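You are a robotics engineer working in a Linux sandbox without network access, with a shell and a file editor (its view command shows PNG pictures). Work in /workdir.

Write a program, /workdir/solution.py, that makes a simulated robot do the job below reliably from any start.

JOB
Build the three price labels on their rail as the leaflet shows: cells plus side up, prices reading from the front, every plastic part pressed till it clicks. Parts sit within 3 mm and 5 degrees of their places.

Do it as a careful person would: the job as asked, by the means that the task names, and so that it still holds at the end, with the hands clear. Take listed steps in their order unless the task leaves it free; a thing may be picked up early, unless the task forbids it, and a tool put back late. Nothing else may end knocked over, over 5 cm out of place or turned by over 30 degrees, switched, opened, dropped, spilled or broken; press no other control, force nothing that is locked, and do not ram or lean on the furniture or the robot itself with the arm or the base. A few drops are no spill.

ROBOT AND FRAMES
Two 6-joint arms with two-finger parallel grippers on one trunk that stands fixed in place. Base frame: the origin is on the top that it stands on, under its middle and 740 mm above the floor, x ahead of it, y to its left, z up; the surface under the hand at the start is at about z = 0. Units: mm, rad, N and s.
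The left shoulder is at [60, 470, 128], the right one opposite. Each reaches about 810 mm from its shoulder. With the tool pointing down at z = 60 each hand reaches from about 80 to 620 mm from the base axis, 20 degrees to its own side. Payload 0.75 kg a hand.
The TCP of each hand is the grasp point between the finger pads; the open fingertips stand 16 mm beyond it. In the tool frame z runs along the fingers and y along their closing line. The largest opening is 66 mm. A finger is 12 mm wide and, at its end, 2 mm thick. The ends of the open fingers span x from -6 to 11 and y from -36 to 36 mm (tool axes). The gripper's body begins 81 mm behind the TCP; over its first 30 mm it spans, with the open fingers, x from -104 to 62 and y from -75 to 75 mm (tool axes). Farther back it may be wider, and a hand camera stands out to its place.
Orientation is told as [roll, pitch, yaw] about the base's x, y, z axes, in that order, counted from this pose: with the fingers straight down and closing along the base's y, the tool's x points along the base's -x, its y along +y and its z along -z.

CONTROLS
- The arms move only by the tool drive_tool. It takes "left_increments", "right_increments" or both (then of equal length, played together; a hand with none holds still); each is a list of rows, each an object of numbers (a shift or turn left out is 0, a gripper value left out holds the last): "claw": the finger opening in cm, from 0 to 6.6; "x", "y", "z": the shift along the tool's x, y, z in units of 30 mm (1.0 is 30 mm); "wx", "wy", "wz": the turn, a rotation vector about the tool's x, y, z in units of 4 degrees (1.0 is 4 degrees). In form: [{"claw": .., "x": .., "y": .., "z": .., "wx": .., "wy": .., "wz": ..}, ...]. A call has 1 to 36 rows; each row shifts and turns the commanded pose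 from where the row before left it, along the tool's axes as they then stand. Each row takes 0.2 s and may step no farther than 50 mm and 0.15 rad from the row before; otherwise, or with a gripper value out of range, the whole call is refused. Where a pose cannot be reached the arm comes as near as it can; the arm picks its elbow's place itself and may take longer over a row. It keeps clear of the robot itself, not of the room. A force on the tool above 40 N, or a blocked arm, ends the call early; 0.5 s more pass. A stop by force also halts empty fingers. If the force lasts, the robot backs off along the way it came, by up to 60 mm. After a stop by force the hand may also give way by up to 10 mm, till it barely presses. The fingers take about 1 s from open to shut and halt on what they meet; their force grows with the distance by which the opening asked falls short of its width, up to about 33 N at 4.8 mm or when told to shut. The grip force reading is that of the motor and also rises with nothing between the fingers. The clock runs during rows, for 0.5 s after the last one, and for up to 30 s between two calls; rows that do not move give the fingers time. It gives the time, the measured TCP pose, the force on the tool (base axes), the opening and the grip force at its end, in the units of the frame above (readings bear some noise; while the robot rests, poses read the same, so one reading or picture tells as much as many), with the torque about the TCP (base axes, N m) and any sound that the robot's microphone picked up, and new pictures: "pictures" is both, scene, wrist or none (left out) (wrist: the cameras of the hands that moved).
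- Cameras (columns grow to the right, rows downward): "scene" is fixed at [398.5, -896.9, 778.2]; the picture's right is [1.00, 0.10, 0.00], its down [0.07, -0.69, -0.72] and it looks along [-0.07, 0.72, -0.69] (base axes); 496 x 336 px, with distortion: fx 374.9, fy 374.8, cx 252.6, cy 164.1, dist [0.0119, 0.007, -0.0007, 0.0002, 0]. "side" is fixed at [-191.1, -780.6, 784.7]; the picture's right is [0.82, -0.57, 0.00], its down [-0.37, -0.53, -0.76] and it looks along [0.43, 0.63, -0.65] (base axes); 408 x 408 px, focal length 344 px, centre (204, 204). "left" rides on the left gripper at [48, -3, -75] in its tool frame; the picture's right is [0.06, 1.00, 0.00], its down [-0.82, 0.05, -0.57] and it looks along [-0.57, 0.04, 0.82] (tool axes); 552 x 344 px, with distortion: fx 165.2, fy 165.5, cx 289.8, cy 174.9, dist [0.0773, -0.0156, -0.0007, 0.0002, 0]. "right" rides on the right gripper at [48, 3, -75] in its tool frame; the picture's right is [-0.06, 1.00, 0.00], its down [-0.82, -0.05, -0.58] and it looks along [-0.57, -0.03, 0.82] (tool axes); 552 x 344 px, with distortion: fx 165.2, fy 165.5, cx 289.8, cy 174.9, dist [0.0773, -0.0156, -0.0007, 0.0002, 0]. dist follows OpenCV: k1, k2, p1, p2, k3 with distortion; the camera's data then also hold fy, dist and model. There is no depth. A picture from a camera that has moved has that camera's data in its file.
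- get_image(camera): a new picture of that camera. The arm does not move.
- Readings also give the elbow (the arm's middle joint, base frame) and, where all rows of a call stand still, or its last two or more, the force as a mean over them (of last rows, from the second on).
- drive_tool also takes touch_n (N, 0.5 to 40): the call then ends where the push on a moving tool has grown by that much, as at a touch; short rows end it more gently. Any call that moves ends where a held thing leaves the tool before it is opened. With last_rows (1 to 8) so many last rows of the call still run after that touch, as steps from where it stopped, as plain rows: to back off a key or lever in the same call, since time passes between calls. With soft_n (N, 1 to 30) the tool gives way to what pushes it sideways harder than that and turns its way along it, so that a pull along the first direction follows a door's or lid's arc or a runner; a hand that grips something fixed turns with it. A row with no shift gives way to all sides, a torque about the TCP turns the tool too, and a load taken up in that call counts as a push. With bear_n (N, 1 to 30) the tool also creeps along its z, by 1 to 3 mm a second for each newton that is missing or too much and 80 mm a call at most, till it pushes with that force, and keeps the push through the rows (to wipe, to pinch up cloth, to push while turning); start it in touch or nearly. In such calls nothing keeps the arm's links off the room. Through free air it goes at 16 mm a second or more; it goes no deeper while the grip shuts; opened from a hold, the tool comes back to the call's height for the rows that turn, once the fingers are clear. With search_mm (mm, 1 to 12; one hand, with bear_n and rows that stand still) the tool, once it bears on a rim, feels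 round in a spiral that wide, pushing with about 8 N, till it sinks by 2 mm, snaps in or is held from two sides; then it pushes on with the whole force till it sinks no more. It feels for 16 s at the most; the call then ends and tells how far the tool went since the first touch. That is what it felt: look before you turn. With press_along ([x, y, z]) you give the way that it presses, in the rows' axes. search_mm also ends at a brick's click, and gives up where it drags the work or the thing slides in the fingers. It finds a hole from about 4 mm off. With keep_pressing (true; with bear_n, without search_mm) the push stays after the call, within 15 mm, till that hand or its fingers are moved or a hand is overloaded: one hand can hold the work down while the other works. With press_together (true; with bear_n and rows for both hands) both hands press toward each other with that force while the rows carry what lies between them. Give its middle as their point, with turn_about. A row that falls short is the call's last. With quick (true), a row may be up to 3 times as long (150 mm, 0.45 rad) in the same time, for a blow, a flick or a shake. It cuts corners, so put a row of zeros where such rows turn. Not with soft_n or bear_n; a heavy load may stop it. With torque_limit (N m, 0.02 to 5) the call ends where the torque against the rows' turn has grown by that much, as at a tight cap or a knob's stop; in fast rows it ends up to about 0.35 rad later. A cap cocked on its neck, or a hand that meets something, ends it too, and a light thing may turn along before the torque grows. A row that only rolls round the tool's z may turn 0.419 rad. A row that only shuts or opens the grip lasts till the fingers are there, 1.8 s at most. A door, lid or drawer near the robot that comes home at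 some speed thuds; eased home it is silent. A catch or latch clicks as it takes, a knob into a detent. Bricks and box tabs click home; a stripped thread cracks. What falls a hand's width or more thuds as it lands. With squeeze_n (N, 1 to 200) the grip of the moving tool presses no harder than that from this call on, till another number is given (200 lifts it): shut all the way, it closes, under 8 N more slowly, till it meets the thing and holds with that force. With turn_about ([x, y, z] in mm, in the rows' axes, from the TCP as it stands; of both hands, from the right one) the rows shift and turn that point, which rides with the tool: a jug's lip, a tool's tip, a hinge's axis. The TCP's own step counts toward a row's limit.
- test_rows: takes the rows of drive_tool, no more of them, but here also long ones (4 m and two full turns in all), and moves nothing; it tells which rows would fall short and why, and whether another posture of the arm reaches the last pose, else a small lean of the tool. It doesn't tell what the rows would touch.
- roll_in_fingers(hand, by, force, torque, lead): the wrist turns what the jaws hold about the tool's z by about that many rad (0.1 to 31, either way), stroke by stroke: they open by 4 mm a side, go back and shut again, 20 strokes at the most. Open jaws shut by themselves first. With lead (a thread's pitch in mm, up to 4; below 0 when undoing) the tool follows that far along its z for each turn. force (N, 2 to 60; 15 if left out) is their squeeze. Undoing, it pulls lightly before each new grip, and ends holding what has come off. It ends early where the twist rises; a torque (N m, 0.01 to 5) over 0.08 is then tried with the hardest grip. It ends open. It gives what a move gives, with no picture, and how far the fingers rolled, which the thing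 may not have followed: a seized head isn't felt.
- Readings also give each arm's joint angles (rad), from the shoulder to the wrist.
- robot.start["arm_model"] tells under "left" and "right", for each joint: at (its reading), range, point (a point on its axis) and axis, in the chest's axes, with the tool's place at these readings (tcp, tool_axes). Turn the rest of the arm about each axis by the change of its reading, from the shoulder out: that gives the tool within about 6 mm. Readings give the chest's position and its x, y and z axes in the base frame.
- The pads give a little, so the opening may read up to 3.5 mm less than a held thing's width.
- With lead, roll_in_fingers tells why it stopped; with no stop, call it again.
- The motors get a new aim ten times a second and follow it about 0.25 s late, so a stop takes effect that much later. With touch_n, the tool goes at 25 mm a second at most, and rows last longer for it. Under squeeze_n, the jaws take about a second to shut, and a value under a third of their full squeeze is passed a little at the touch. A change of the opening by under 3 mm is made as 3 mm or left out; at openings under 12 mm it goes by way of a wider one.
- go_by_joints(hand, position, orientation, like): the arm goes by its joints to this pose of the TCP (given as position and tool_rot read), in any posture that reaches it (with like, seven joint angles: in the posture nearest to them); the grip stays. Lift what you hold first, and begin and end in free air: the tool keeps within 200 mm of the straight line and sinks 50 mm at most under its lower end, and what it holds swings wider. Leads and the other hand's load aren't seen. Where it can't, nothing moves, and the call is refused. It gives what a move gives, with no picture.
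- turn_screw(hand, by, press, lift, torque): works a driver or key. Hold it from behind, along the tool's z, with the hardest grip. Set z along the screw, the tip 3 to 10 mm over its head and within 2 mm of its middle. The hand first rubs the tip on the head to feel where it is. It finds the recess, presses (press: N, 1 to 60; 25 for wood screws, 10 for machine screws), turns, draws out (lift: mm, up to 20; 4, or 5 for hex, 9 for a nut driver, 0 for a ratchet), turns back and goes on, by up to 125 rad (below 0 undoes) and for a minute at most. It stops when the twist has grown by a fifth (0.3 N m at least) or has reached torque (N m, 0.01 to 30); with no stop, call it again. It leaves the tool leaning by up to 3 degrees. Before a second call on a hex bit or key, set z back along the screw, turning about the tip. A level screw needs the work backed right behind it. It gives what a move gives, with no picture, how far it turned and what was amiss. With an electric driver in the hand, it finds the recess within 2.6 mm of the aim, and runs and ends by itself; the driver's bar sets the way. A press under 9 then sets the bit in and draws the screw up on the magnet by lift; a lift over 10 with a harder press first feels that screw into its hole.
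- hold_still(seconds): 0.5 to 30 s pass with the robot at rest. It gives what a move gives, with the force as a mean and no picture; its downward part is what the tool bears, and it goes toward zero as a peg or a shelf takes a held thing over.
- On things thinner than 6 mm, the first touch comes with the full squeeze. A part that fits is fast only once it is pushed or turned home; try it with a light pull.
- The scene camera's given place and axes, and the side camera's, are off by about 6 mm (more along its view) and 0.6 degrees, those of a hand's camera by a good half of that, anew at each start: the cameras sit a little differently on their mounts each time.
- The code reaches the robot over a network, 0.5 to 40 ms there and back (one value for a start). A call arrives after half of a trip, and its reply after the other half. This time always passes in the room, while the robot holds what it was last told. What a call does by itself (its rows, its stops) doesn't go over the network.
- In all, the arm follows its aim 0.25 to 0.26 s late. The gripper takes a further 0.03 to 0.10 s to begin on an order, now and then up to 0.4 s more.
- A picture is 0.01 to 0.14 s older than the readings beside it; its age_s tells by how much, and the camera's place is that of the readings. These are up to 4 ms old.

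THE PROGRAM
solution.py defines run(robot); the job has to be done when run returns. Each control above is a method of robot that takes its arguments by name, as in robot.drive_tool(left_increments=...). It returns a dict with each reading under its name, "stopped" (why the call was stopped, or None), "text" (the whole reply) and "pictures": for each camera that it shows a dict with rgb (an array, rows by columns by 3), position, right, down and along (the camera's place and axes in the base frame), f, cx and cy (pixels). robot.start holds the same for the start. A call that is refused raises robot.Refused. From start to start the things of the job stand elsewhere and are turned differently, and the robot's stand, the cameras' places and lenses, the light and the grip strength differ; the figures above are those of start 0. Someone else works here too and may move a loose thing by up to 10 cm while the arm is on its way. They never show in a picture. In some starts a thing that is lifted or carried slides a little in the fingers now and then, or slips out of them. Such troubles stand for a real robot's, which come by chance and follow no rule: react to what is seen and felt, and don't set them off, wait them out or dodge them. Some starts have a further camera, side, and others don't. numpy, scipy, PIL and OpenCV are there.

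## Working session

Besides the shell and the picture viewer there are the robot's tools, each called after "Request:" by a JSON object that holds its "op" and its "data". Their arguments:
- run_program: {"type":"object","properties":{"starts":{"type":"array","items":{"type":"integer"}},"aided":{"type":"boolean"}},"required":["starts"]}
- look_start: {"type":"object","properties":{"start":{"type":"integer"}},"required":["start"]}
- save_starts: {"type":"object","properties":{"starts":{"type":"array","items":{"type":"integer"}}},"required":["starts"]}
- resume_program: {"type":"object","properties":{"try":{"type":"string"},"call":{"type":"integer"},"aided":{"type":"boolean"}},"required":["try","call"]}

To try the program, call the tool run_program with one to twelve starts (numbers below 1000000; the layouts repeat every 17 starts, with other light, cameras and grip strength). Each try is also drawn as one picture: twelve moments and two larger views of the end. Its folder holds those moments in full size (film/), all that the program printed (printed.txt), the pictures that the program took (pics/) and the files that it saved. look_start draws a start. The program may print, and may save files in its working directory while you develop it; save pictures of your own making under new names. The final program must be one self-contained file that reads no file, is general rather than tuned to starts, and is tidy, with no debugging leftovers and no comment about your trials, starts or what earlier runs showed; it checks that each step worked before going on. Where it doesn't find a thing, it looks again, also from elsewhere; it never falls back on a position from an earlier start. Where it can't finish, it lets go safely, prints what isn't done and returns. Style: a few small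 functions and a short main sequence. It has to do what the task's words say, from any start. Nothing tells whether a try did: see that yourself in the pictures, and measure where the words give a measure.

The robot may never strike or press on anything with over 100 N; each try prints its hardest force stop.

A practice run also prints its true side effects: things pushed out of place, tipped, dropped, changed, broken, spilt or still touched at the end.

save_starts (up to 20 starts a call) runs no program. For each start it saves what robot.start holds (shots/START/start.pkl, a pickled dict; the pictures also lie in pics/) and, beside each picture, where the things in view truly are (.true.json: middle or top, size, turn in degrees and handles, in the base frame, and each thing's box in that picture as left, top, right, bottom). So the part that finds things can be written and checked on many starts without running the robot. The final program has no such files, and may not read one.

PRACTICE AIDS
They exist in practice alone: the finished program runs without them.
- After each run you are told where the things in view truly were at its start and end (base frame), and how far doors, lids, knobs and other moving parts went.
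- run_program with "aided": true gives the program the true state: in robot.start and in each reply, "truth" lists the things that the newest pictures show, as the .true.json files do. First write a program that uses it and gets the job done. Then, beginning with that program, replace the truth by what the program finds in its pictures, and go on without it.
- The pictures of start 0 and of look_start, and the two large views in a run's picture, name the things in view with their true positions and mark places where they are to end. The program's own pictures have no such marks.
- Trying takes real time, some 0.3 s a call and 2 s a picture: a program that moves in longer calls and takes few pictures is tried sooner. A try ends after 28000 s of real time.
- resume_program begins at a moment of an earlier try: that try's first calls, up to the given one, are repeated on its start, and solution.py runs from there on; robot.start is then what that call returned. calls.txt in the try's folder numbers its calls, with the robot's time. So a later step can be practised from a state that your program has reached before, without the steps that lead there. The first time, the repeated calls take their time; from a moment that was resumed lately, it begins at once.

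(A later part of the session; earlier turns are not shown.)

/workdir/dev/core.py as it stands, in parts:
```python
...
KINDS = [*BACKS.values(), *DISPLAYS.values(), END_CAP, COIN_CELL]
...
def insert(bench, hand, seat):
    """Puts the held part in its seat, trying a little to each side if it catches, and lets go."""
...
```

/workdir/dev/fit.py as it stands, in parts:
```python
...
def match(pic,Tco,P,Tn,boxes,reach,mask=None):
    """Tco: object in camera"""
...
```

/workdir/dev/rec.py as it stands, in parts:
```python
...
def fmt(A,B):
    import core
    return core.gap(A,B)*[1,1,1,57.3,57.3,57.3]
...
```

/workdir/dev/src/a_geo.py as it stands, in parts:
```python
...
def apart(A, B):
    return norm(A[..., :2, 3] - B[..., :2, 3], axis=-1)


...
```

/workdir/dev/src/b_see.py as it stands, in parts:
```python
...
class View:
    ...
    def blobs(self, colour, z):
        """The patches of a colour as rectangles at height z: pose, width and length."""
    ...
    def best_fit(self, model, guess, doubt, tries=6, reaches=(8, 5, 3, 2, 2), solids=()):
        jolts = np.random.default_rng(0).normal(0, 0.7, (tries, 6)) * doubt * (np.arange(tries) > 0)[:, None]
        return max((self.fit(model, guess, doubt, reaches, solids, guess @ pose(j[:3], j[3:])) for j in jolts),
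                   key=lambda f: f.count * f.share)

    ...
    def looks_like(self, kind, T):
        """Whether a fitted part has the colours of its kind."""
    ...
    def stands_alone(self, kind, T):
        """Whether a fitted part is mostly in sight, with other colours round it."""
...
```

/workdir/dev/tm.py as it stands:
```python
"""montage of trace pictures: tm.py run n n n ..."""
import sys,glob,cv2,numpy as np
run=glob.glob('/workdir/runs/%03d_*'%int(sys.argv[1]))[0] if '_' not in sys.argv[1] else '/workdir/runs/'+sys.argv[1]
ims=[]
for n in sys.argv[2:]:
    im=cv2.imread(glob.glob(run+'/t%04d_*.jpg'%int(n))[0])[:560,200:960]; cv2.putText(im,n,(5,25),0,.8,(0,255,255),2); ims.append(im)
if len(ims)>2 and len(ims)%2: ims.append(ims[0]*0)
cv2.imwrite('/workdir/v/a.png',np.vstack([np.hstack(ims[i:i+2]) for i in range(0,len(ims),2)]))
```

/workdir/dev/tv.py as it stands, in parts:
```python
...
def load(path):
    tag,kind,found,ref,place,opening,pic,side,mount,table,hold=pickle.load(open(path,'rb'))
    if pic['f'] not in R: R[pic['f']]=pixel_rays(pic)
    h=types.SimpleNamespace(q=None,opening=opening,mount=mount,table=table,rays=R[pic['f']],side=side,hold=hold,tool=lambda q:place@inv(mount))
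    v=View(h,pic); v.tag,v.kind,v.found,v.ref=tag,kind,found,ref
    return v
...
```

View /workdir/v/a.png

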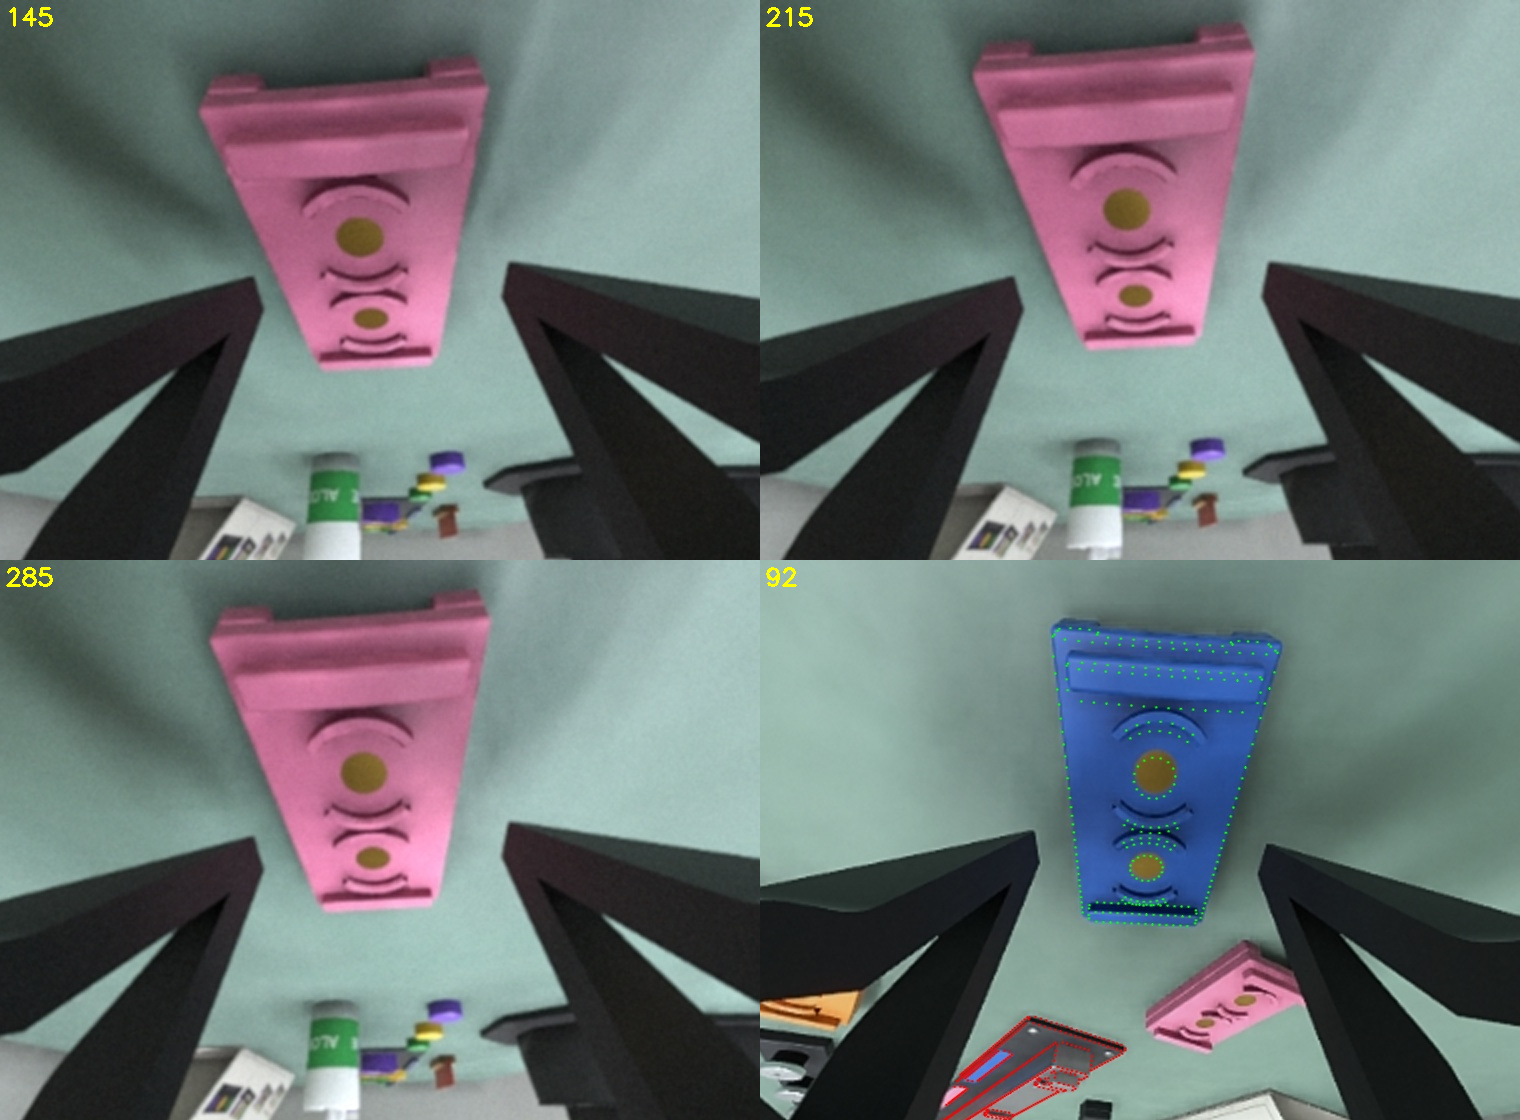

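```bash
cd /workdir; cat > /tmp/a.py <<'E'
import sys; sys.path.insert(0,'/workdir/dev')
from tv import *
from rec import fmt
for run,n in (('029_start2',145),('029_start2',215),('029_start2',92),('029_start3',278),('029_start3',286)):
    v=load(f'/workdir/runs/{run}/t{n:04d}.pkl'); kind=[k for k in KINDS if k.name==v.kind][0]
    print(run,n,v.kind)
    for z in (0,16):
        for T,w,l in v.blobs(kind.colour,z+kind.size[2]*.7):
            if apart(T,v.ref)<40: print('  blob',z,fmt(v.ref,T),round(w),round(l))
    f=v.best_fit(kind.shape,v.ref,(3,3,2,.02,.02,.05),6)
    print('  fit',fmt(v.ref,f.pose),f.share,f.count,f.snug,v.looks_like(kind,f.pose),v.stands_alone(kind,f.pose))
E
python /tmp/a.py; python dev/tm.py 029_start3 276 278 286 220;  cut -c1-200 runs/029_start3/out.txt | sed -n 1,90p
```

```text
029_start2 145 pink back
  blob 0 [0.28 4.29 0.62 1.14 0.68 0.37] 53 107
  blob 16 [ -1.3  -13.39   0.28   1.14   0.68   0.37] 41 83
  fit [-0.12 -1.21  0.39  1.7   0.48  0.29] 0.803448275862069 233 0.5215550680498656 True True
029_start2 215 pink back
  blob 0 [0.55 3.71 0.65 1.14 0.32 0.28] 53 105
  blob 16 [ -0.59 -12.2    0.34   1.14   0.32   0.28] 42 83
  fit [ 0.11 -1.06  0.4   1.61  0.1   0.12] 0.8482758620689655 246 0.552394773644979 True True
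029_start2 92 blue back
  blob 0 [ 0.06 -1.11  2.41  1.9  -0.16  0.  ] 53 99
  blob 16 [-0.88  8.64  2.73  1.9  -0.16  0.  ] 44 82
  fit [-0.45  1.92  2.61  1.7   0.27  0.48] 0.8827586206896552 256 0.5869472252855759 True True
029_start3 278 cell
  blob 0 [  1.33  -8.34 -16.71   0.     0.   128.93] 24 27
  blob 16 [  0.82  -1.73 -16.71   0.     0.   128.93] 21 24
  fit [ 0.07  0.14  0.05 -0.13 -0.05 -0.  ] 1.0 48 0.8167919362551852 False True
029_start3 286 cell
  blob 0 [  1.46  -8.43 -16.61   0.     0.   130.56] 24 28
  blob 16 [  0.93  -1.69 -16.61   0.     0.   130.56] 21 24
  fit [ 0.07  0.57  0.69 -0.14 -0.02 -0.  ] 1.0 48 0.8154737058780798 False True
SURVEY {'blue back': [[94.0, 325.0, -1.0]], 'pink back': [[105.0, 79.0, -1.0]], 'orange back': [[-123.0, 359.0, 0.0]], 'blue display': [[135.0, -153.0, -1.0]], 'pink display': [[-210.0, -242.0, -1.0]]
CHECKPOINT survey1 81
  plan blue back left [3.14 0.  ] seat 0.1
  #90 sight l 1 [-0.75 -0.4  -0.55 -0.62  0.01  0.68]  w66.0  norail 0.00/0
  #92 sight l 1 [ 0.21 -0.69  0.65  3.32  0.17 -0.55]  w66.0  norail 0.00/0
  #97 hold l 1 [ 0.14  1.2   0.94 -2.59  0.12  0.14] 0.91/211 w49.0  norail 0.00/0
  #101 hold l 1 [-0.05 -0.12 -0.21 -0.31  0.    0.07] 0.90/209 w49.0  rail [ 0.5  -0.04  0.75 -0.24  0.01 -0.  ] 0.96/410
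  #109 hold l 1 [-0.02 -0.21 -0.26 -0.21 -0.01  0.08] 0.89/207 w49.0  rail [-0.21  0.78 -0.02 -0.01  0.08 -0.03] 0.93/416
  lowered 2.1 [ 0.09 -0.2   2.11  0.51  0.29 -0.01] [-1.3, 3.9, 1.0]
   #127 drive_tool heard: snap
  pressed True [ 0.07 -0.62 -0.62  0.76  0.4  -0.04] [-1.2, 0.9, 18.4]
  #131 seat l 1 [ 0.19 -0.29 -0.79 -0.4  -0.27 -0.12] 0.92/242 w66.0  rail [ 0.18 -0.61 -0.1   0.1   0.02 -0.02] 0.95/542
CHECKPOINT s1 131
  plan pink back left [ 3.14 -0.15] seat 3.7
  #137 sight l 1 [-0.76 -0.06 -0.54 -0.16  0.2   0.01]  w66.0  rail [ 0.14 -0.49  0.31  0.03 -0.19  0.04] 0.68/287
  #139 sight l 1 [ 1.27 -0.13  1.19  0.48  0.2  -0.4 ]  w66.0  rail [-0.98 -1.26 -1.26 -0.35 -0.38  0.35] 0.69/148
  #148 hold l 1 [ 0.13  0.    0.33 -0.08  0.01  0.15] 0.93/257 w49.0  rail [ 0.33  0.36 -0.13 -0.1   0.39 -0.31] 0.69/233
  #152 hold l 1 [ 0.05  0.03  0.    0.16 -0.03  0.01] 0.91/251 w49.0  rail [ 0.32  0.05 -0.32 -0.03  0.11 -0.07] 0.87/256
  #156 hold l 1 [-0.03  0.03  0.02  0.01 -0.   -0.06] 0.93/257 w49.0  rail [ 0.12 -0.05 -0.01 -0.12 -0.01 -0.04] 0.91/285
  lowered 2.6 [0.34 0.17 2.63 0.57 0.18 0.07] [0.7, 0.1, 1.4]
   #173 drive_tool heard: snap
  pressed True [-0.15  0.17  0.41  0.9   0.39  0.05] [-0.5, 3.1, 17.3]
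  #177 seat l 1 [ 0.2  -0.09 -0.14 -0.03 -0.06  0.04] 0.88/256 w66.0  rail [-0.28  0.04  0.61  0.19 -0.04  0.08] 0.93/404
CHECKPOINT s2 177
  plan orange back left [3.14 0.  ] [-180.  150.] 7.6
  #183 sight l 1 [-0.62 -0.64  1.16  0.76 -0.27  0.13]  w66.0  rail [-0.34  0.17  0.11 -0.18 -0.13  0.02] 0.82/179
  #185 sight l 1 [-0.12 -1.71 -1.36  1.52 -0.07 -0.07]  w66.0  norail 0.81/26
  #189 hold l 1 [ 0.17  1.39  1.3  -2.    0.15  0.12] 0.91/212 w49.0  norail 0.71/41
  plan orange back right [0. 0.] seat 0.8
  #220 sight r 1 [ 2.51 -0.56  2.35  0.21 -0.2  -0.05]  w66.0  norail 0.72/43
  #222 sight r 1 [ 1.    3.62 -4.55  0.05  0.14  0.52]  w66.0  norail 0.64/23
  #237 hold r 1 [ 0.11 -3.02  3.61  1.11  0.02 -0.26] 0.89/247 w49.0  norail 0.77/27
  #241 hold r 1 [-0.16 -0.9   1.2  -1.26  0.06 -0.08] 0.95/260 w49.0  rail [ 0.37 -0.23  0.95  0.17  0.08 -0.1 ] 0.88/631
  #246 hold r 1 [-0.02 -0.03  0.06 -0.1   0.11  0.04] 0.91/249 w49.0  rail [-0.09  0.15 -0.09  0.05  0.04  0.03] 0.87/670
  lowered 2.6 [ 0.1  -0.34  2.6  -0.65  0.26 -0.09] [-1.7, -1.1, 2.0]
   #263 drive_tool heard: snap
  pressed True [-0.02 -0.29  0.2  -0.81  0.33 -0.03] [0.2, 1.3, 18.6]
  #267 seat r 1 [ 0.04 -0.17  0.06 -0.41 -0.21 -0.11] 0.90/259 w66.0  rail [ 0.18 -0.14 -0.31 -0.1   0.1  -0.  ] 0.92/877
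CHECKPOINT s3 267
  plan cell left [3.14 0.  ] seat 0.2
  #276 sight l 3 [ 0.03 -1.72  0.96  0.04 -0.   -0.  ]  w66.0  rail [-0.11 -0.3   0.18  0.03 -0.08 -0.1 ] 0.85/790
  #278 sight l 2 [ -0.46 -55.3   -0.26   0.     0.     0.  ]  w66.0  rail [-0.28 -0.21 -0.06 -0.01 -0.09 -0.07] 0.86/674
cell: it is not as it was last seen
  plan cell left [3.14 0.  ] seat 0.3
  #284 sight l 4 [ 0.11 -0.87  0.16  0.    0.    0.  ]  w66.0  rail [-0.22  0.36 -0.05  0.06 -0.11 -0.04] 0.85/668
  #286 sight l 2 [ -0.53 -55.44  -0.13   0.     0.     0.  ]  w66.0  rail [-0.06  0.02  0.48  0.05 -0.17  0.1 ] 0.87/563
cell: it is not as it was last seen
  plan cell left [3.14 0.  ] seat 0.2
  #292 sight l 3 [-0.07  0.72 -0.14  0.    0.    0.  ]  w66.0  rail [-0.01  0.06 -0.17  0.07 -0.07 -0.06] 0.86/833
  #294 sight l 2 [ -0.41 -55.19  -0.4    0.     0.     0.  ]  w66.0  rail [ 0.02 -0.2   0.02 -0.02  0.   -0.  ] 0.86/693
cell: it is not as it was last seen
  plan cell left [3.14 0.  ] seat 0.3
  #300 sight l 4 [-0.02 -0.91  0.39  0.    0.    0.  ]  w66.0  rail [-0.45  0.26 -0.04  0.03 -0.09 -0.05] 0.86/676
  #302 sight l 2 [ -0.51 -55.1   -0.01   0.     0.     0.  ]  w66.0  rail [ 0.66  0.05  0.41  0.08 -0.3   0.09] 0.87/564
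cell: it is not as it was last seen
  plan cell left [3.14 0.  ] seat 0.2
  #308 sight l 3 [-0.12  0.72 -0.24  0.    0.    0.  ]  w66.0  rail [ 0.01 -0.1  -0.16  0.01  0.   -0.04] 0.86/845
  #310 sight l 2 [ -0.45 -55.28  -0.7    0.     0.     0.  ]  w66.0  rail [ 0.08  0.21 -0.01  0.04 -0.02  0.05] 0.83/680
cell: it is not as it was last seen
  plan cell left [3.14 0.  ] seat 0.3
  #316 sight l 4 [ 0.12 -0.86 -0.02  0.    0.    0.  ]  w66.0  rail [-0.14  0.04 -0.1   0.02 -0.03 -0.02] 0.85/664
  #318 sight l 2 [ -0.51 -55.47  -0.08   0.     0.     0.  ]  w66.0  rail [ 0.22  0.11  0.41  0.02 -0.23  0.08] 0.87/569
cell: it is not as it was last seen
  plan cell left [3.14 0.  ] seat 0.2
  #324 sight l 3 [ 0.01  0.6  -0.34  0.    0.    0.  ]  w66.0  rail [-0.16 -0.19 -0.34  0.02  0.02 -0.07] 0.86/843
  #326 sight l 2 [ -0.55 -55.05   0.02   0.     0.     0.  ]  w66.0  rail [ 0.09  0.14 -0.01  0.02 -0.03  0.  ] 0.85/693
cell: it is not as it was last seen
  plan cell left [3.14 0.  ] seat 0.3
  #332 sight l 4 [ 0.09 -0.92 -0.06  0.    0.    0.  ]  w66.0  rail [-0.11  0.02  0.13 -0.01  0.   -0.06] 0.85/668
  #334 sight l 4 [  2.06  -7.99 -16.31   0.     0.     0.  ]  w66.0  rail [ 0.1   0.07  0.08  0.06 -0.27  0.06] 0.86/567
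  #338 hold l 1 [ 0.08 -4.43 -0.01 12.09 -0.03  0.  ] 0.65/31 w39.4  rail [ 0.02  0.36  0.03  0.08 -0.06  0.03] 0.86/367
  #342 hold l 1 [  0.27  14.94  12.6  -16.22   0.04   0.  ] 0.98/47 w39.4  norail 0.41/488
cell: something is in the way
  plan cell left [3.14 0.  ] seat 0.2
  #388 sight l 3 [ 0.66 -7.27  0.17  0.    0.    0.  ]  w66.0  rail [-0.2  -0.03 -0.61  0.03  0.03 -0.05] 0.84/790
  #390 sight l 2 [  0.91 -54.57  -0.78   0.     0.     0.  ]  w66.0  rail [ 0.28 -0.09  0.29 -0.05 -0.02  0.  ] 0.86/680
cell: it is not as it was last seen
  plan cell left [3.14 0.  ] seat 0.3
  #396 sight l 4 [ 0.18 -0.98  0.05  0.    0.    0.  ]  w66.0  rail [-0.22 -0.36  0.17 -0.03 -0.07 -0.11] 0.84/651
  #398 sight l 2 [  0.31 -54.32  -0.39   0.     0.     0.  ]  w66.0  rail [ 0.27  0.43  0.04  0.08 -0.13  0.13] 0.88/561
cell: it is not as it was last seen
Not done: cell at 116 mm along the rail
Not done: cell at 84 mm along the rail
Not done: cell at 16 mm along the rail
Not done: cell at -16 mm along the rail
Not done: cell at -84 mm along the rail
Not done: cell at -116 mm along the rail
Not done: blue display at 100 mm along the rail
Not done: pink display at 0 mm along the rail
Not done: orange display at -100 mm along the rail
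```

View /workdir/v/a.png

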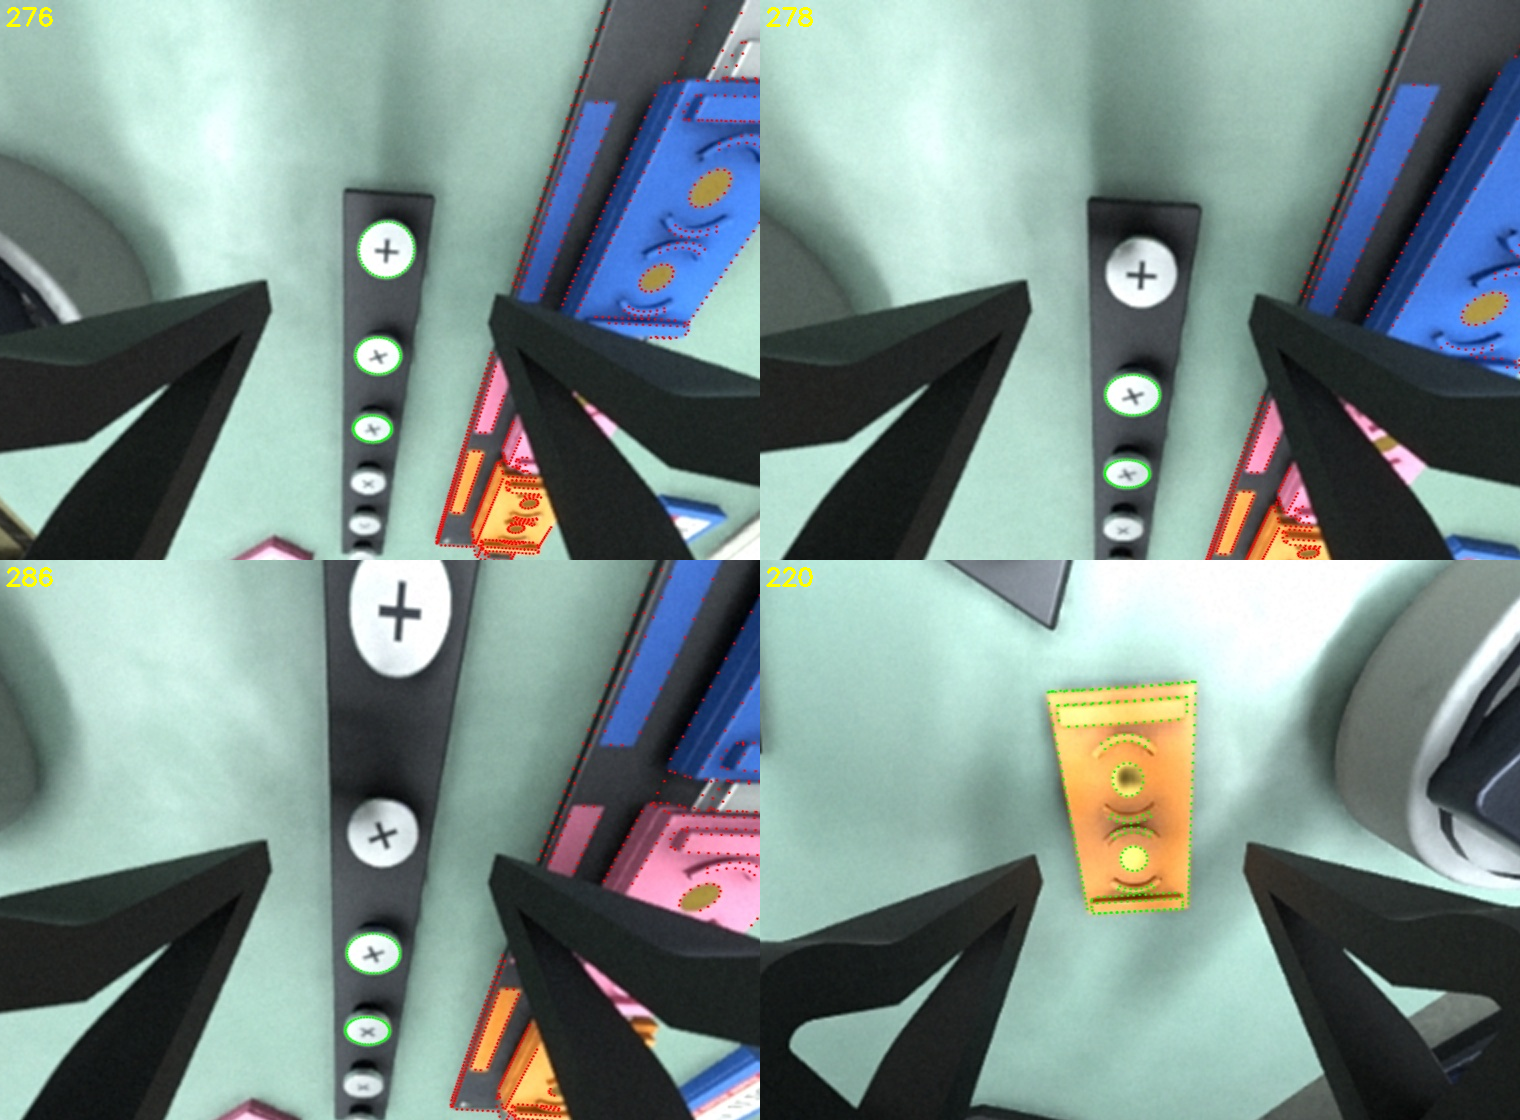

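```bash
cd /workdir; for s in 1 2 3 4; do ls -l --time-style=full-iso runs/029_start$s/ck_survey1.pkl runs/029_start$s/log.pkl runs/029_start$s/film.png | awk '{print $7,$9}'; done; tail -32 runs/029_start2/out.txt | cut -c1-220; cat > /tmp/b.py <<'E'
import pickle,numpy as np
np.set_printoptions(precision=3,suppress=True,linewidth=200)
st,log=pickle.load(open('/workdir/runs/029_start2/log.pkl','rb'))
for i,(n,kw,r) in list(enumerate(log))[-12:]:
    print(i+1,n,[ (k,len(v)) if isinstance(v,list) else (k,v) for k,v in kw.items()],r.get('right_position'),np.array(r.get('right_joint angles',[0])),r.get('stopped'),r.get('right_force'))
    if n!='drive_tool': print(r['text'][:200])
E
python /tmp/b.py
```

```text
05:12:28.404102597 runs/029_start1/ck_survey1.pkl
00:00:00.000000000 runs/029_start1/film.png
05:29:00.540144444 runs/029_start1/log.pkl
05:12:20.136112721 runs/029_start2/ck_survey1.pkl
00:00:00.000000000 runs/029_start2/film.png
05:24:46.428133726 runs/029_start2/log.pkl
05:12:26.384102512 runs/029_start3/ck_survey1.pkl
00:00:00.000000000 runs/029_start3/film.png
05:19:23.780120117 runs/029_start3/log.pkl
05:12:27.088102542 runs/029_start4/ck_survey1.pkl
00:00:00.000000000 runs/029_start4/film.png
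05:28:42.344143676 runs/029_start4/log.pkl
  File "/workdir/dev/stub.py", line 8, in go
    try: res='left %d'%len(main(R,first,last,bench))
                           ~~~~^^^^^^^^^^^^^^^^^^^^
  File "/workdir/dev/core.py", line 954, in main
    while todo and install(bench, *todo[0]):
                   ~~~~~~~^^^^^^^^^^^^^^^^^
  File "/workdir/dev/core.py", line 926, in install
    hand, goal = take(bench, kind, seat)
                 ~~~~^^^^^^^^^^^^^^^^^^^
  File "/workdir/dev/core.py", line 820, in take
    hand.settle(T @ hold)
    ~~~~~~~~~~~^^^^^^^^^^
  File "/workdir/dev/core.py", line 511, in settle
    self.straight(goal)
    ~~~~~~~~~~~~~^^^^^^
  File "/workdir/dev/core.py", line 495, in straight
    self.follow(self.solve(here @ pose(step[:, :3], step[:, 3:]), np.tile(self.q, (8, 1)))[0], stride)
    ~~~~~~~~~~~^^^^^^^^^^^^^^^^^^^^^^^^^^^^^^^^^^^^^^^^^^^^^^^^^^^^^^^^^^^^^^^^^^^^^^^^^^^^^^^^^^^^^^^
  File "/workdir/dev/core.py", line 489, in follow
    self.drive(aims + [aims[-1], last + self.sag])
    ~~~~~~~~~~^^^^^^^^^^^^^^^^^^^^^^^^^^^^^^^^^^^^
  File "/workdir/dev/core.py", line 464, in drive
    self.note(self.robot.drive_tool(**{self.side + '_increments': rows}, **options))
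              ~~~~~~~~~~~~~~~~~~~~~^^^^^^^^^^^^^^^^^^^^^^^^^^^^^^^^^^^^^^^^^^^^^^^^
  File "/workdir/dev/rec.py", line 9, in g
    r=f(**kw); s.log.append((name,kw,r))
           ~~~~~~~~~~~~^^
Refused: row 1 steps farther than a row can; nothing moved
686 test_rows [('right_increments', 30)] None [0] None None
every row is in reach
687 test_rows [('right_increments', 30)] None [0] None None
every row is in reach
688 go_by_joints [('hand', 'right'), ('position', 3), ('orientation', 3), ('like', 7)] [281.3, -247.2, 90.0] [ 0.738 -0.07   0.     2.136  0.093  1.023 -0.93 ] None [0.1, 0.2, -0.1]
time_s: 825.7
left_position: [254.1, 462.8, 269.3]
left_tool_rot: [-0.039, -0.026, -0.032]
left_force: [0.8, 0.2, 0.9]
left_torque: [-0.01, 0.02, 0.0]
left_grip_width: 65.9
left_gripper_force: 0.0
lef
689 test_rows [('right_increments', 30)] None [0] None None
every row is in reach
690 drive_tool [('right_increments', 9)] [186.2, -370.7, 96.4] [ 0.925 -0.401  0.     2.463 -0.213  1.33  -0.606] None [0.4, 1.7, 0.5]
691 drive_tool [('right_increments', 1), ('pictures', 'wrist')] [186.1, -370.8, 96.4] [ 0.925 -0.401  0.     2.463 -0.213  1.33  -0.606] None [1.4, 0.7, -0.2]
692 drive_tool [('right_increments', 7)] [184.4, -372.3, 63.9] [ 0.932 -0.325  0.     2.532 -0.225  1.199 -0.572] None [0.5, 0.3, 1.6]
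693 drive_tool [('right_increments', 1), ('pictures', 'wrist')] [184.3, -372.4, 63.8] [ 0.932 -0.325  0.     2.532 -0.225  1.199 -0.572] None [0.3, 0.2, 1.7]
694 drive_tool [('right_increments', 6)] [184.2, -372.6, 63.7] [ 0.932 -0.325  0.     2.534 -0.225  1.197 -0.572] None [-0.6, 0.1, 1.8]
695 drive_tool [('right_increments', 6)] [184.1, -372.6, 63.6] [ 0.932 -0.325  0.     2.534 -0.225  1.197 -0.572] None [0.6, 0.8, 0.6]
696 drive_tool [('right_increments', 6)] [183.0, -374.5, 76.2] [ 0.932 -0.353  0.     2.508 -0.222  1.264 -0.585] None [-0.2, 0.3, 2.1]
697 drive_tool [('right_increments', 8)] [181.8, -377.2, 95.0] [ 0.934 -0.382  0.     2.466 -0.222  1.363 -0.592] None [1.9, 1.2, 1.7]
```

```bash
cd /workdir; grep -n "plan cell" -A4 runs/029_start2/out.txt | tail -12 | cut -c1-200; cat > /tmp/b.py <<'E'
import pickle,numpy as np
np.set_printoptions(precision=3,suppress=True,linewidth=200)
st,log=pickle.load(open('/workdir/runs/029_start2/log.pkl','rb'))
print(log[693][2]['text']); print([k for k in log[693][2]])
for i in range(691,697):
    print(i+1); print(np.array([list(r.values()) for r in log[i][1]['right_increments']])*[30,30,30,4,4,4])
print(st['arm_model']['right']['range'])
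E
python /tmp/b.py
```

```text
--
96:  plan cell right [0. 0.] seat 0.4
97-  #635 sight r 1 [-0.29 -0.19  0.07 -0.02 -0.    0.  ]  w65.5  rail [-0.25 -0.3   0.38 -0.14 -0.11  0.02] 0.81/996
98-  #637 sight r 1 [-0.03 -0.17  0.08  0.    0.    0.  ]  w65.5  rail [ 0.36 -0.3   0.22 -0.01 -0.25 -0.06] 0.78/837
99-  #642 hold r 1 [ 0.07  0.08  0.05  2.48  0.05 -0.  ] 0.94/29 w23.0  rail [-0.16  0.27 -0.    0.03  0.15 -0.03] 0.79/362
100-  #646 hold r 1 [-0.03  0.26 -0.02 -3.82 -0.02 -0.  ] 0.97/30 w23.0  rail [ 0.06 -0.03  0.58  0.09  0.06  0.03] 0.84/904
--
106:  plan cell right [0.  0.3] seat 2.8
107-  #691 sight r 1 [-0.44  0.27  0.26 -0.01 -0.    0.  ]  w65.9  rail [-0.46 -0.34  1.2   0.11 -0.08  0.12] 0.79/663
108-  #693 sight r 1 [ 0.   -0.16 -0.38  0.    0.    0.  ]  w65.9  rail [ 0.44 -0.12  0.01 -0.11 -0.09 -0.08] 0.84/359
109-Traceback (most recent call last):
110-  File "/workdir/dev/stub.py", line 8, in go
time_s: 833.0
left_position: [254.1, 462.8, 269.3]
left_tool_rot: [-0.039, -0.026, -0.032]
left_force: [-0.4, -0.7, 0.2]
left_torque: [0.01, 0.01, -0.02]
left_grip_width: 65.9
left_gripper_force: 0.1
left_joint angles: [-0.003, -0.55, 0.0, 1.939, 0.04, 1.726, -0.03]
left_elbow: [-46.0, 470.0, 414.9]
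right_position: [184.2, -372.6, 63.7]
right_tool_rot: [-0.005, 0.33, 1.613]
right_force: [-0.6, 0.1, 1.8]
right_torque: [0.0, 0.01, -0.01]
right_grip_width: 65.9
right_gripper_force: 0.1
right_joint angles: [0.932, -0.325, 0.0, 2.534, -0.225, 1.197, -0.572]
right_elbow: [37.2, -502.1, 431.1]
right hand out of reach, approached as far as the arm can: row 1 (row 1: the arm would meet the robot's body; short by 5.0 mm and 0.017 rad)
right joints allow a turn about the tool's z of: [1.745, 0.0]
chest position: [0.1, 0.0, 128.0]
chest axes: [[1.0, 0.0, 0.0], [0.0, 1.0, 0.0], [0.0, 0.0, 1.0]]
['stopped', 'text', 'time_s', 'left_position', 'left_tool_rot', 'left_force', 'left_torque', 'left_grip_width', 'left_gripper_force', 'left_joint angles', 'left_elbow', 'right_position', 'right_tool_rot', 'right_force', 'right_torque', 'right_grip_width', 'right_gripper_force', 'right_joint angles', 'right_elbow', 'right hand out of reach, approached as far as the arm can', "right joints allow a turn about the tool's z of", 'chest position', 'chest axes', 'pictures']
692
[[-0.06   1.713  2.173 -0.478  0.35  -0.326]
 [-2.471  0.492  9.055 -0.01   0.155 -0.093]
 [-2.495  0.498  9.047 -0.013  0.154 -0.094]
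 [-2.519  0.503  9.04  -0.015  0.153 -0.095]
 [-2.543  0.509  9.033 -0.018  0.152 -0.095]
 [ 0.     0.     0.     0.    -0.     0.   ]
 [-0.708 -2.253 -3.449  0.4   -0.767  0.318]]
693
[[ 0.  0.  0.  0. -0. -0.]]
694
[[ 3.213  3.045  1.262 -0.877  1.143 -0.123]
 [-2.938  0.031  9.185  0.039  0.019 -0.017]
 [-2.935  0.057  9.179  0.035  0.017 -0.018]
 [-2.933  0.083  9.174  0.031  0.015 -0.018]
 [ 0.    -0.    -0.     0.     0.     0.   ]
 [-1.758 -2.042 -3.633  0.505 -0.765  0.029]]
695
[[ 11.148   3.951 -17.91   -0.746   0.885  -0.111]
 [ -2.802   0.167   9.044   0.015   0.022  -0.02 ]
 [ -2.801   0.189   9.027   0.01    0.02   -0.02 ]
 [ -2.8     0.212   9.009   0.005   0.018  -0.021]
 [  0.     -0.      0.      0.      0.      0.   ]
 [ -1.834  -2.095  -3.587   0.507  -0.763   0.029]]
696
[[  9.698   0.896 -23.536  -0.406   0.647   0.186]
 [ -2.799   0.175   9.013   0.02    0.018  -0.024]
 [ -2.797   0.198   8.996   0.015   0.016  -0.024]
 [ -2.797   0.223   8.979   0.01    0.013  -0.025]
 [  0.      0.      0.     -0.     -0.      0.   ]
 [ -1.841  -2.1    -3.587   0.505  -0.764   0.031]]
697
[[ 15.58    1.62  -34.824  -0.88    1.558   0.222]
 [ -2.927  -0.099   7.614   0.103  -0.145  -0.011]
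 [ -2.895  -0.057   7.61    0.098  -0.147  -0.012]
 [ -2.88   -0.036   7.607   0.095  -0.148  -0.012]
 [ -2.864  -0.015   7.604   0.092  -0.149  -0.012]
 [ -2.833   0.027   7.598   0.087  -0.152  -0.012]
 [  0.      0.      0.     -0.      0.      0.   ]
 [ -1.844  -2.098  -3.586   0.502  -0.765   0.033]]
[[-3.05433, 3.05433], [-1.81514, 1.22173], [0.0, 0.0], [0.03491, 3.10669], [-3.05433, 3.05433], [-1.8326, 2.19911], [-3.05433, 3.05433]]
```

```bash
cd /workdir; cat > /tmp/b.py <<'E'
import pickle,numpy as np,glob,re,collections
for f in sorted(glob.glob('/workdir/runs/02[5-9]*/log.pkl')):
    st,log=pickle.load(open(f,'rb')); keys=collections.Counter()
    for i,(n,kw,r) in enumerate(log):
        if n=='test_rows': continue
        for l in r['text'].split('\n'):
            if 'reach' in l: print(f[14:25],i+1,n,l[:220])
        keys.update(k for k in r if not re.match('(left|right)_',k))
    print(f,len(log),dict(keys))
E
python /tmp/b.py; cut -c1-200 runs/029_start1/out.txt | grep -n -B3 -A6 "^[a-z].*: " | head -80
```

```text
/workdir/runs/025_start0/log.pkl 111 {'stopped': 81, 'text': 81, 'time_s': 81, 'chest position': 81, 'chest axes': 81, 'truth': 81, 'pictures': 81, "right joints allow a turn about the tool's z of": 19, "left joints allow a turn about the tool's z of": 50}
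/workdir/runs/026_start0/log.pkl 531 {'stopped': 482, 'text': 482, 'time_s': 482, 'chest position': 482, 'chest axes': 482, 'truth': 482, 'pictures': 482, "right joints allow a turn about the tool's z of": 356, "left joints allow a turn about the tool's z of": 99, 'heard': 5}
/workdir/runs/027_start0/log.pkl 114 {'stopped': 114, 'text': 114, 'time_s': 114, "left joints allow a turn about the tool's z of": 114, 'chest position': 114, 'chest axes': 114, 'truth': 114, 'pictures': 114}
/workdir/runs/028_start0/log.pkl 330 {'stopped': 303, 'text': 303, 'time_s': 303, 'chest position': 303, 'chest axes': 303, 'truth': 303, 'pictures': 303, "right joints allow a turn about the tool's z of": 221, "left joints allow a turn about the tool's z of": 67}
/workdir/runs/029_start1/log.pkl 826 {'stopped': 732, 'text': 732, 'time_s': 732, 'chest position': 732, 'chest axes': 732, 'pictures': 732, "left joints allow a turn about the tool's z of": 291, "right joints allow a turn about the tool's z of": 381, 'heard': 8}
029_start2/ 692 drive_tool right hand out of reach, approached as far as the arm can: row 5 (row 5: the arm would meet the robot's body; short by 6.0 mm and 0.0 rad)
029_start2/ 694 drive_tool right hand out of reach, approached as far as the arm can: row 1 (row 1: the arm would meet the robot's body; short by 5.0 mm and 0.017 rad)
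029_start2/ 695 drive_tool right hand out of reach, approached as far as the arm can: row 1 (row 1: the arm would meet the robot's body; short by 22.0 mm and 0.017 rad)
029_start2/ 696 drive_tool right hand out of reach, approached as far as the arm can: row 3 (row 3: the arm would meet the robot's body; short by 6.0 mm and 0.0 rad)
029_start2/ 697 drive_tool right hand out of reach, approached as far as the arm can: row 4 (row 4: the arm would meet the robot's body; short by 5.0 mm and 0.0 rad)
/workdir/runs/029_start2/log.pkl 697 {'stopped': 570, 'text': 570, 'time_s': 570, 'chest position': 570, 'chest axes': 570, 'pictures': 570, "left joints allow a turn about the tool's z of": 110, "right joints allow a turn about the tool's z of": 369, 'heard': 3, 'right hand out of reach, approached as far as the arm can': 5}
/workdir/runs/029_start3/log.pkl 401 {'stopped': 328, 'text': 328, 'time_s': 328, 'chest position': 328, 'chest axes': 328, 'pictures': 328, "left joints allow a turn about the tool's z of": 215, "right joints allow a turn about the tool's z of": 68, 'heard': 3}
/workdir/runs/029_start4/log.pkl 815 {'stopped': 727, 'text': 727, 'time_s': 727, 'chest position': 727, 'chest axes': 727, 'pictures': 727, "left joints allow a turn about the tool's z of": 386, "right joints allow a turn about the tool's z of": 283, 'heard': 8}
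77-  pressed [-0.02 -1.31  0.98  7.74  0.43  0.02] [1.7, 4.0, 14.2]
78-  #494 seat r 1 [ 0.09 -0.56  0.02  0.3   0.13  0.  ] 1.00/48 w65.5  rail [ 0.16 -0.06  0.14 -0.06  0.   -0.01] 0.93/981
79-CHECKPOINT s7 494
80:cell: it is out of reach
81-  plan cell right [0. 0.] seat 0.2
82-  #500 sight r 2 [ 0.09 -0.58 -0.22  0.    0.    0.  ]  w65.5  rail [ 0.08  0.07  0.57  0.03 -0.09  0.03] 0.89/720
83-  #502 sight r 2 [-0.05  0.05  0.35  0.    0.    0.  ]  w65.5  rail [ 0.01  0.17  0.15  0.04 -0.4  -0.01] 0.93/649
84-  #507 hold r 1 [-0.05 -0.72  0.02  2.04  0.02 -0.  ] 0.87/26 w22.7  rail [ 0.32  0.06 -0.13 -0.06  0.19 -0.08] 0.90/482
85-  #511 hold r 1 [ 0.03  0.54 -0.   -0.94  0.01  0.  ] 0.97/29 w22.7  rail [ 0.01 -0.1  -0.04  0.06  0.19  0.01] 0.88/940
86-  #517 hold r 1 [-0.06 -0.44 -0.02 -2.83 -0.01 -0.  ] 0.97/29 w22.7  rail [-0.11  0.06  0.09 -0.08  0.15 -0.03] 0.85/806
--
135-  #706 sight l 1 [-0.73 -1.24 -1.42 -1.51  0.12 -0.43]  w65.9  rail [ 0.37  0.74  1.06 -0.09 -0.29 -0.05] 0.88/774
136-  #708 sight l 1 [-1.29 -8.14 16.69  1.86 -0.38  0.45]  w65.9  rail [-0.04 -0.12  0.42  0.05  0.24  0.05] 0.92/798
137-  #716 hold l 1 [-0.04 -2.85 -0.05 15.56 -0.04 -0.08] 0.67/37 w0.0  rail [ 0.45 -0.28 -0.9   0.23 -0.21 -0.01] 0.89/133
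138:end cap: it is not held well
139-  plan end cap left [0. 0.] seat 4.5
140-  #726 sight l 1 [ -4.01  -6.73  -2.    -1.64   1.08 -16.33]  w65.9  rail [ 0.4  -0.78  0.38  0.06 -0.6   0.  ] 0.95/250
141:end cap: it is not as it was last seen
142-  plan end cap left [3.14 0.  ] seat 4.5
143-  #733 sight l 1 [ 0.18  0.28  1.31  3.51 -0.93  0.25]  w65.9  rail [ 0.16  0.47  0.94 -0.14 -0.36 -0.09] 0.89/780
144-  #735 sight l 1 [-0.23 -0.06 -0.07 -2.4   0.28 -1.29]  w65.9  rail [0.17 0.01 0.6  0.03 0.21 0.03] 0.92/809
145-  #747 hold l 1 [ 0.01  0.34  0.01 -1.85  0.07  0.08] 0.97/56 w29.1  rail [ 0.11 -0.31 -0.32 -0.06 -0.18  0.13] 0.89/514
146-  #751 hold l 1 [-0.01 -0.12  0.   -0.47  0.04  0.05] 0.95/55 w29.1  rail [-0.3   0.18  0.5   0.02 -0.23 -0.07] 0.89/746
147-  #755 hold l 1 [0.07 0.19 0.   0.34 0.01 0.03] 0.97/57 w29.1  rail [ 0.71  0.07  0.23 -0.07 -0.07  0.13] 0.97/730
```

```bash
cd /workdir; ls shots | head -30; python - <<'E'
import json,glob,collections
for s in range(17):
    seen={}
    for f in glob.glob(f'/workdir/shots/{s}/pics/*.true.json')+glob.glob(f'/workdir/shots/{s}/*.true.json'):
        d=json.load(open(f))
        things=d if isinstance(d,list) else d.get('things',d)
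        for t in things: seen[t['name']]=t
    if s==0: print([k for k in seen]); print([v for k,v in seen.items() if 'cell' in k][:2])
    print(s,[(round(v.get('tilt',-1))) for k,v in seen.items() if 'cell' in k],[(round(v.get('tilt',-1))) for k,v in seen.items() if any(w in k for w in ('back','display','cap'))])
E
```

```text
0
1
10
11
12
13
14
15
16
2
3
4
5
6
7
8
9
['coin cell', 'blue label back', 'blue price display', 'pink label back', 'pink price display', 'orange label back', 'orange price display', 'black end cap', 'cell holder', 'price rail leaflet']
[{'name': 'coin cell', 'centre': [233.0, -262.0, 19.0], 'size': [24.0, 24.0, 5.0], 'yaw': -19.0, 'tilt': 0, 'foot_top_z': [16.0, 21.0]}, {'name': 'cell holder', 'centre': [241.0, -122.0, 8.0], 'size': [320.0, 40.0, 16.0], 'yaw': -94.0, 'tilt': 0, 'foot_top_z': [0.0, 16.0], 'box': [-4, -8, 230, 36]}]
0 [0, 0] [0, 0, 0, 0, 0, 0, 0]
1 [0, 0] [0, 0, 0, 0, 0, 0, 0]
2 [0] [0, 0, 0, 0, 0, 0, 0]
3 [0, 0] [0, 0, 0, 0, 0, 0, 0]
4 [0, 0] [0, 0, 0, 0, 0, 0, 0]
5 [0, 0] [0, 0, 0, 0, 0, 0, 0]
6 [0, 0] [0, 0, 0, 0, 0, 0, 0]
7 [0, 0] [0, 0, 0, 0, 0, 0, 0]
8 [0, 0] [0, 0, 0, 0, 0, 0, 0]
9 [0, 0] [0, 0, 0, 0, 0, 0, 0]
10 [0, 0] [0, 0, 0, 0, 0, 0, 0]
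11 [0, 0] [0, 0, 0, 0, 0, 0, 0]
12 [0, 0] [0, 0, 0, 0, 0, 0, 0]
13 [0, 0] [0, 0, 0, 0, 0, 0, 0]
14 [0, 0] [0, 0, 0, 0, 0, 0, 0]
15 [0, 0] [0, 0, 0, 0, 0, 0, 0]
16 [0, 0] [0, 0, 0, 0, 0, 0, 0]
```

```bash
cd /workdir; python - <<'E'
import json,glob,collections
for s in range(17):
    seen={}
    for f in glob.glob(f'/workdir/shots/{s}/pics/*.true.json')+glob.glob(f'/workdir/shots/{s}/*.true.json'):
        d=json.load(open(f))
        things=d if isinstance(d,list) else d.get('things',d)
        for t in things: seen[(t['name'],tuple(t['centre']))]=t
    print(s,[(round(v.get('tilt',-1))) for k,v in seen.items() if 'coin cell' in k[0]], sorted({k[0] for k in seen})if s in(0,7) else '')
E
grep -c . runs/029_start1/printed.txt; ls runs/029_start1/pics | wc -l; du -sh runs; df -h /workdir | tail -1
```

```text
0 [0, 0, 0, 0, 0, 0] ['black end cap', 'blue label back', 'blue price display', 'cell holder', 'coin cell', 'orange label back', 'orange price display', 'pink label back', 'pink price display', 'price rail leaflet']
1 [0, 0, 0, 0, 0, 0] 
2 [0, 0, 0, 0, 0, 0] 
3 [0, 0, 0, 0, 0, 0] 
4 [0, 0, 0, 0, 0, 0] 
5 [0, 0, 0, 0, 0, 0] 
6 [0, 0, 0, 0, 0, 0] 
7 [0, 0, 0, 0, 0, 0] ['black end cap', 'blue label back', 'blue price display', 'cell holder', 'coin cell', 'orange label back', 'orange price display', 'pink label back', 'pink price display', 'price rail leaflet']
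8 [0, 0, 0, 0, 0, 0] 
9 [0, 0, 0, 0, 0, 0] 
10 [0, 0, 0, 0, 0, 0] 
11 [0, 0, 0, 0, 0, 0] 
12 [0, 0, 0, 0, 0, 0] 
13 [0, 0, 0, 0, 0, 0] 
14 [0, 0, 0, 0, 0, 0] 
15 [0, 0, 0, 0, 0, 0] 
16 [0, 0, 0, 0, 0, 0] 
5
226
2.6G	runs
/dev/vda        252G  4.7G   77G   6% /
```

```bash
cd /workdir; python dev/tm.py 029_start1 706 708 726 735
```

```text
(no output)
```

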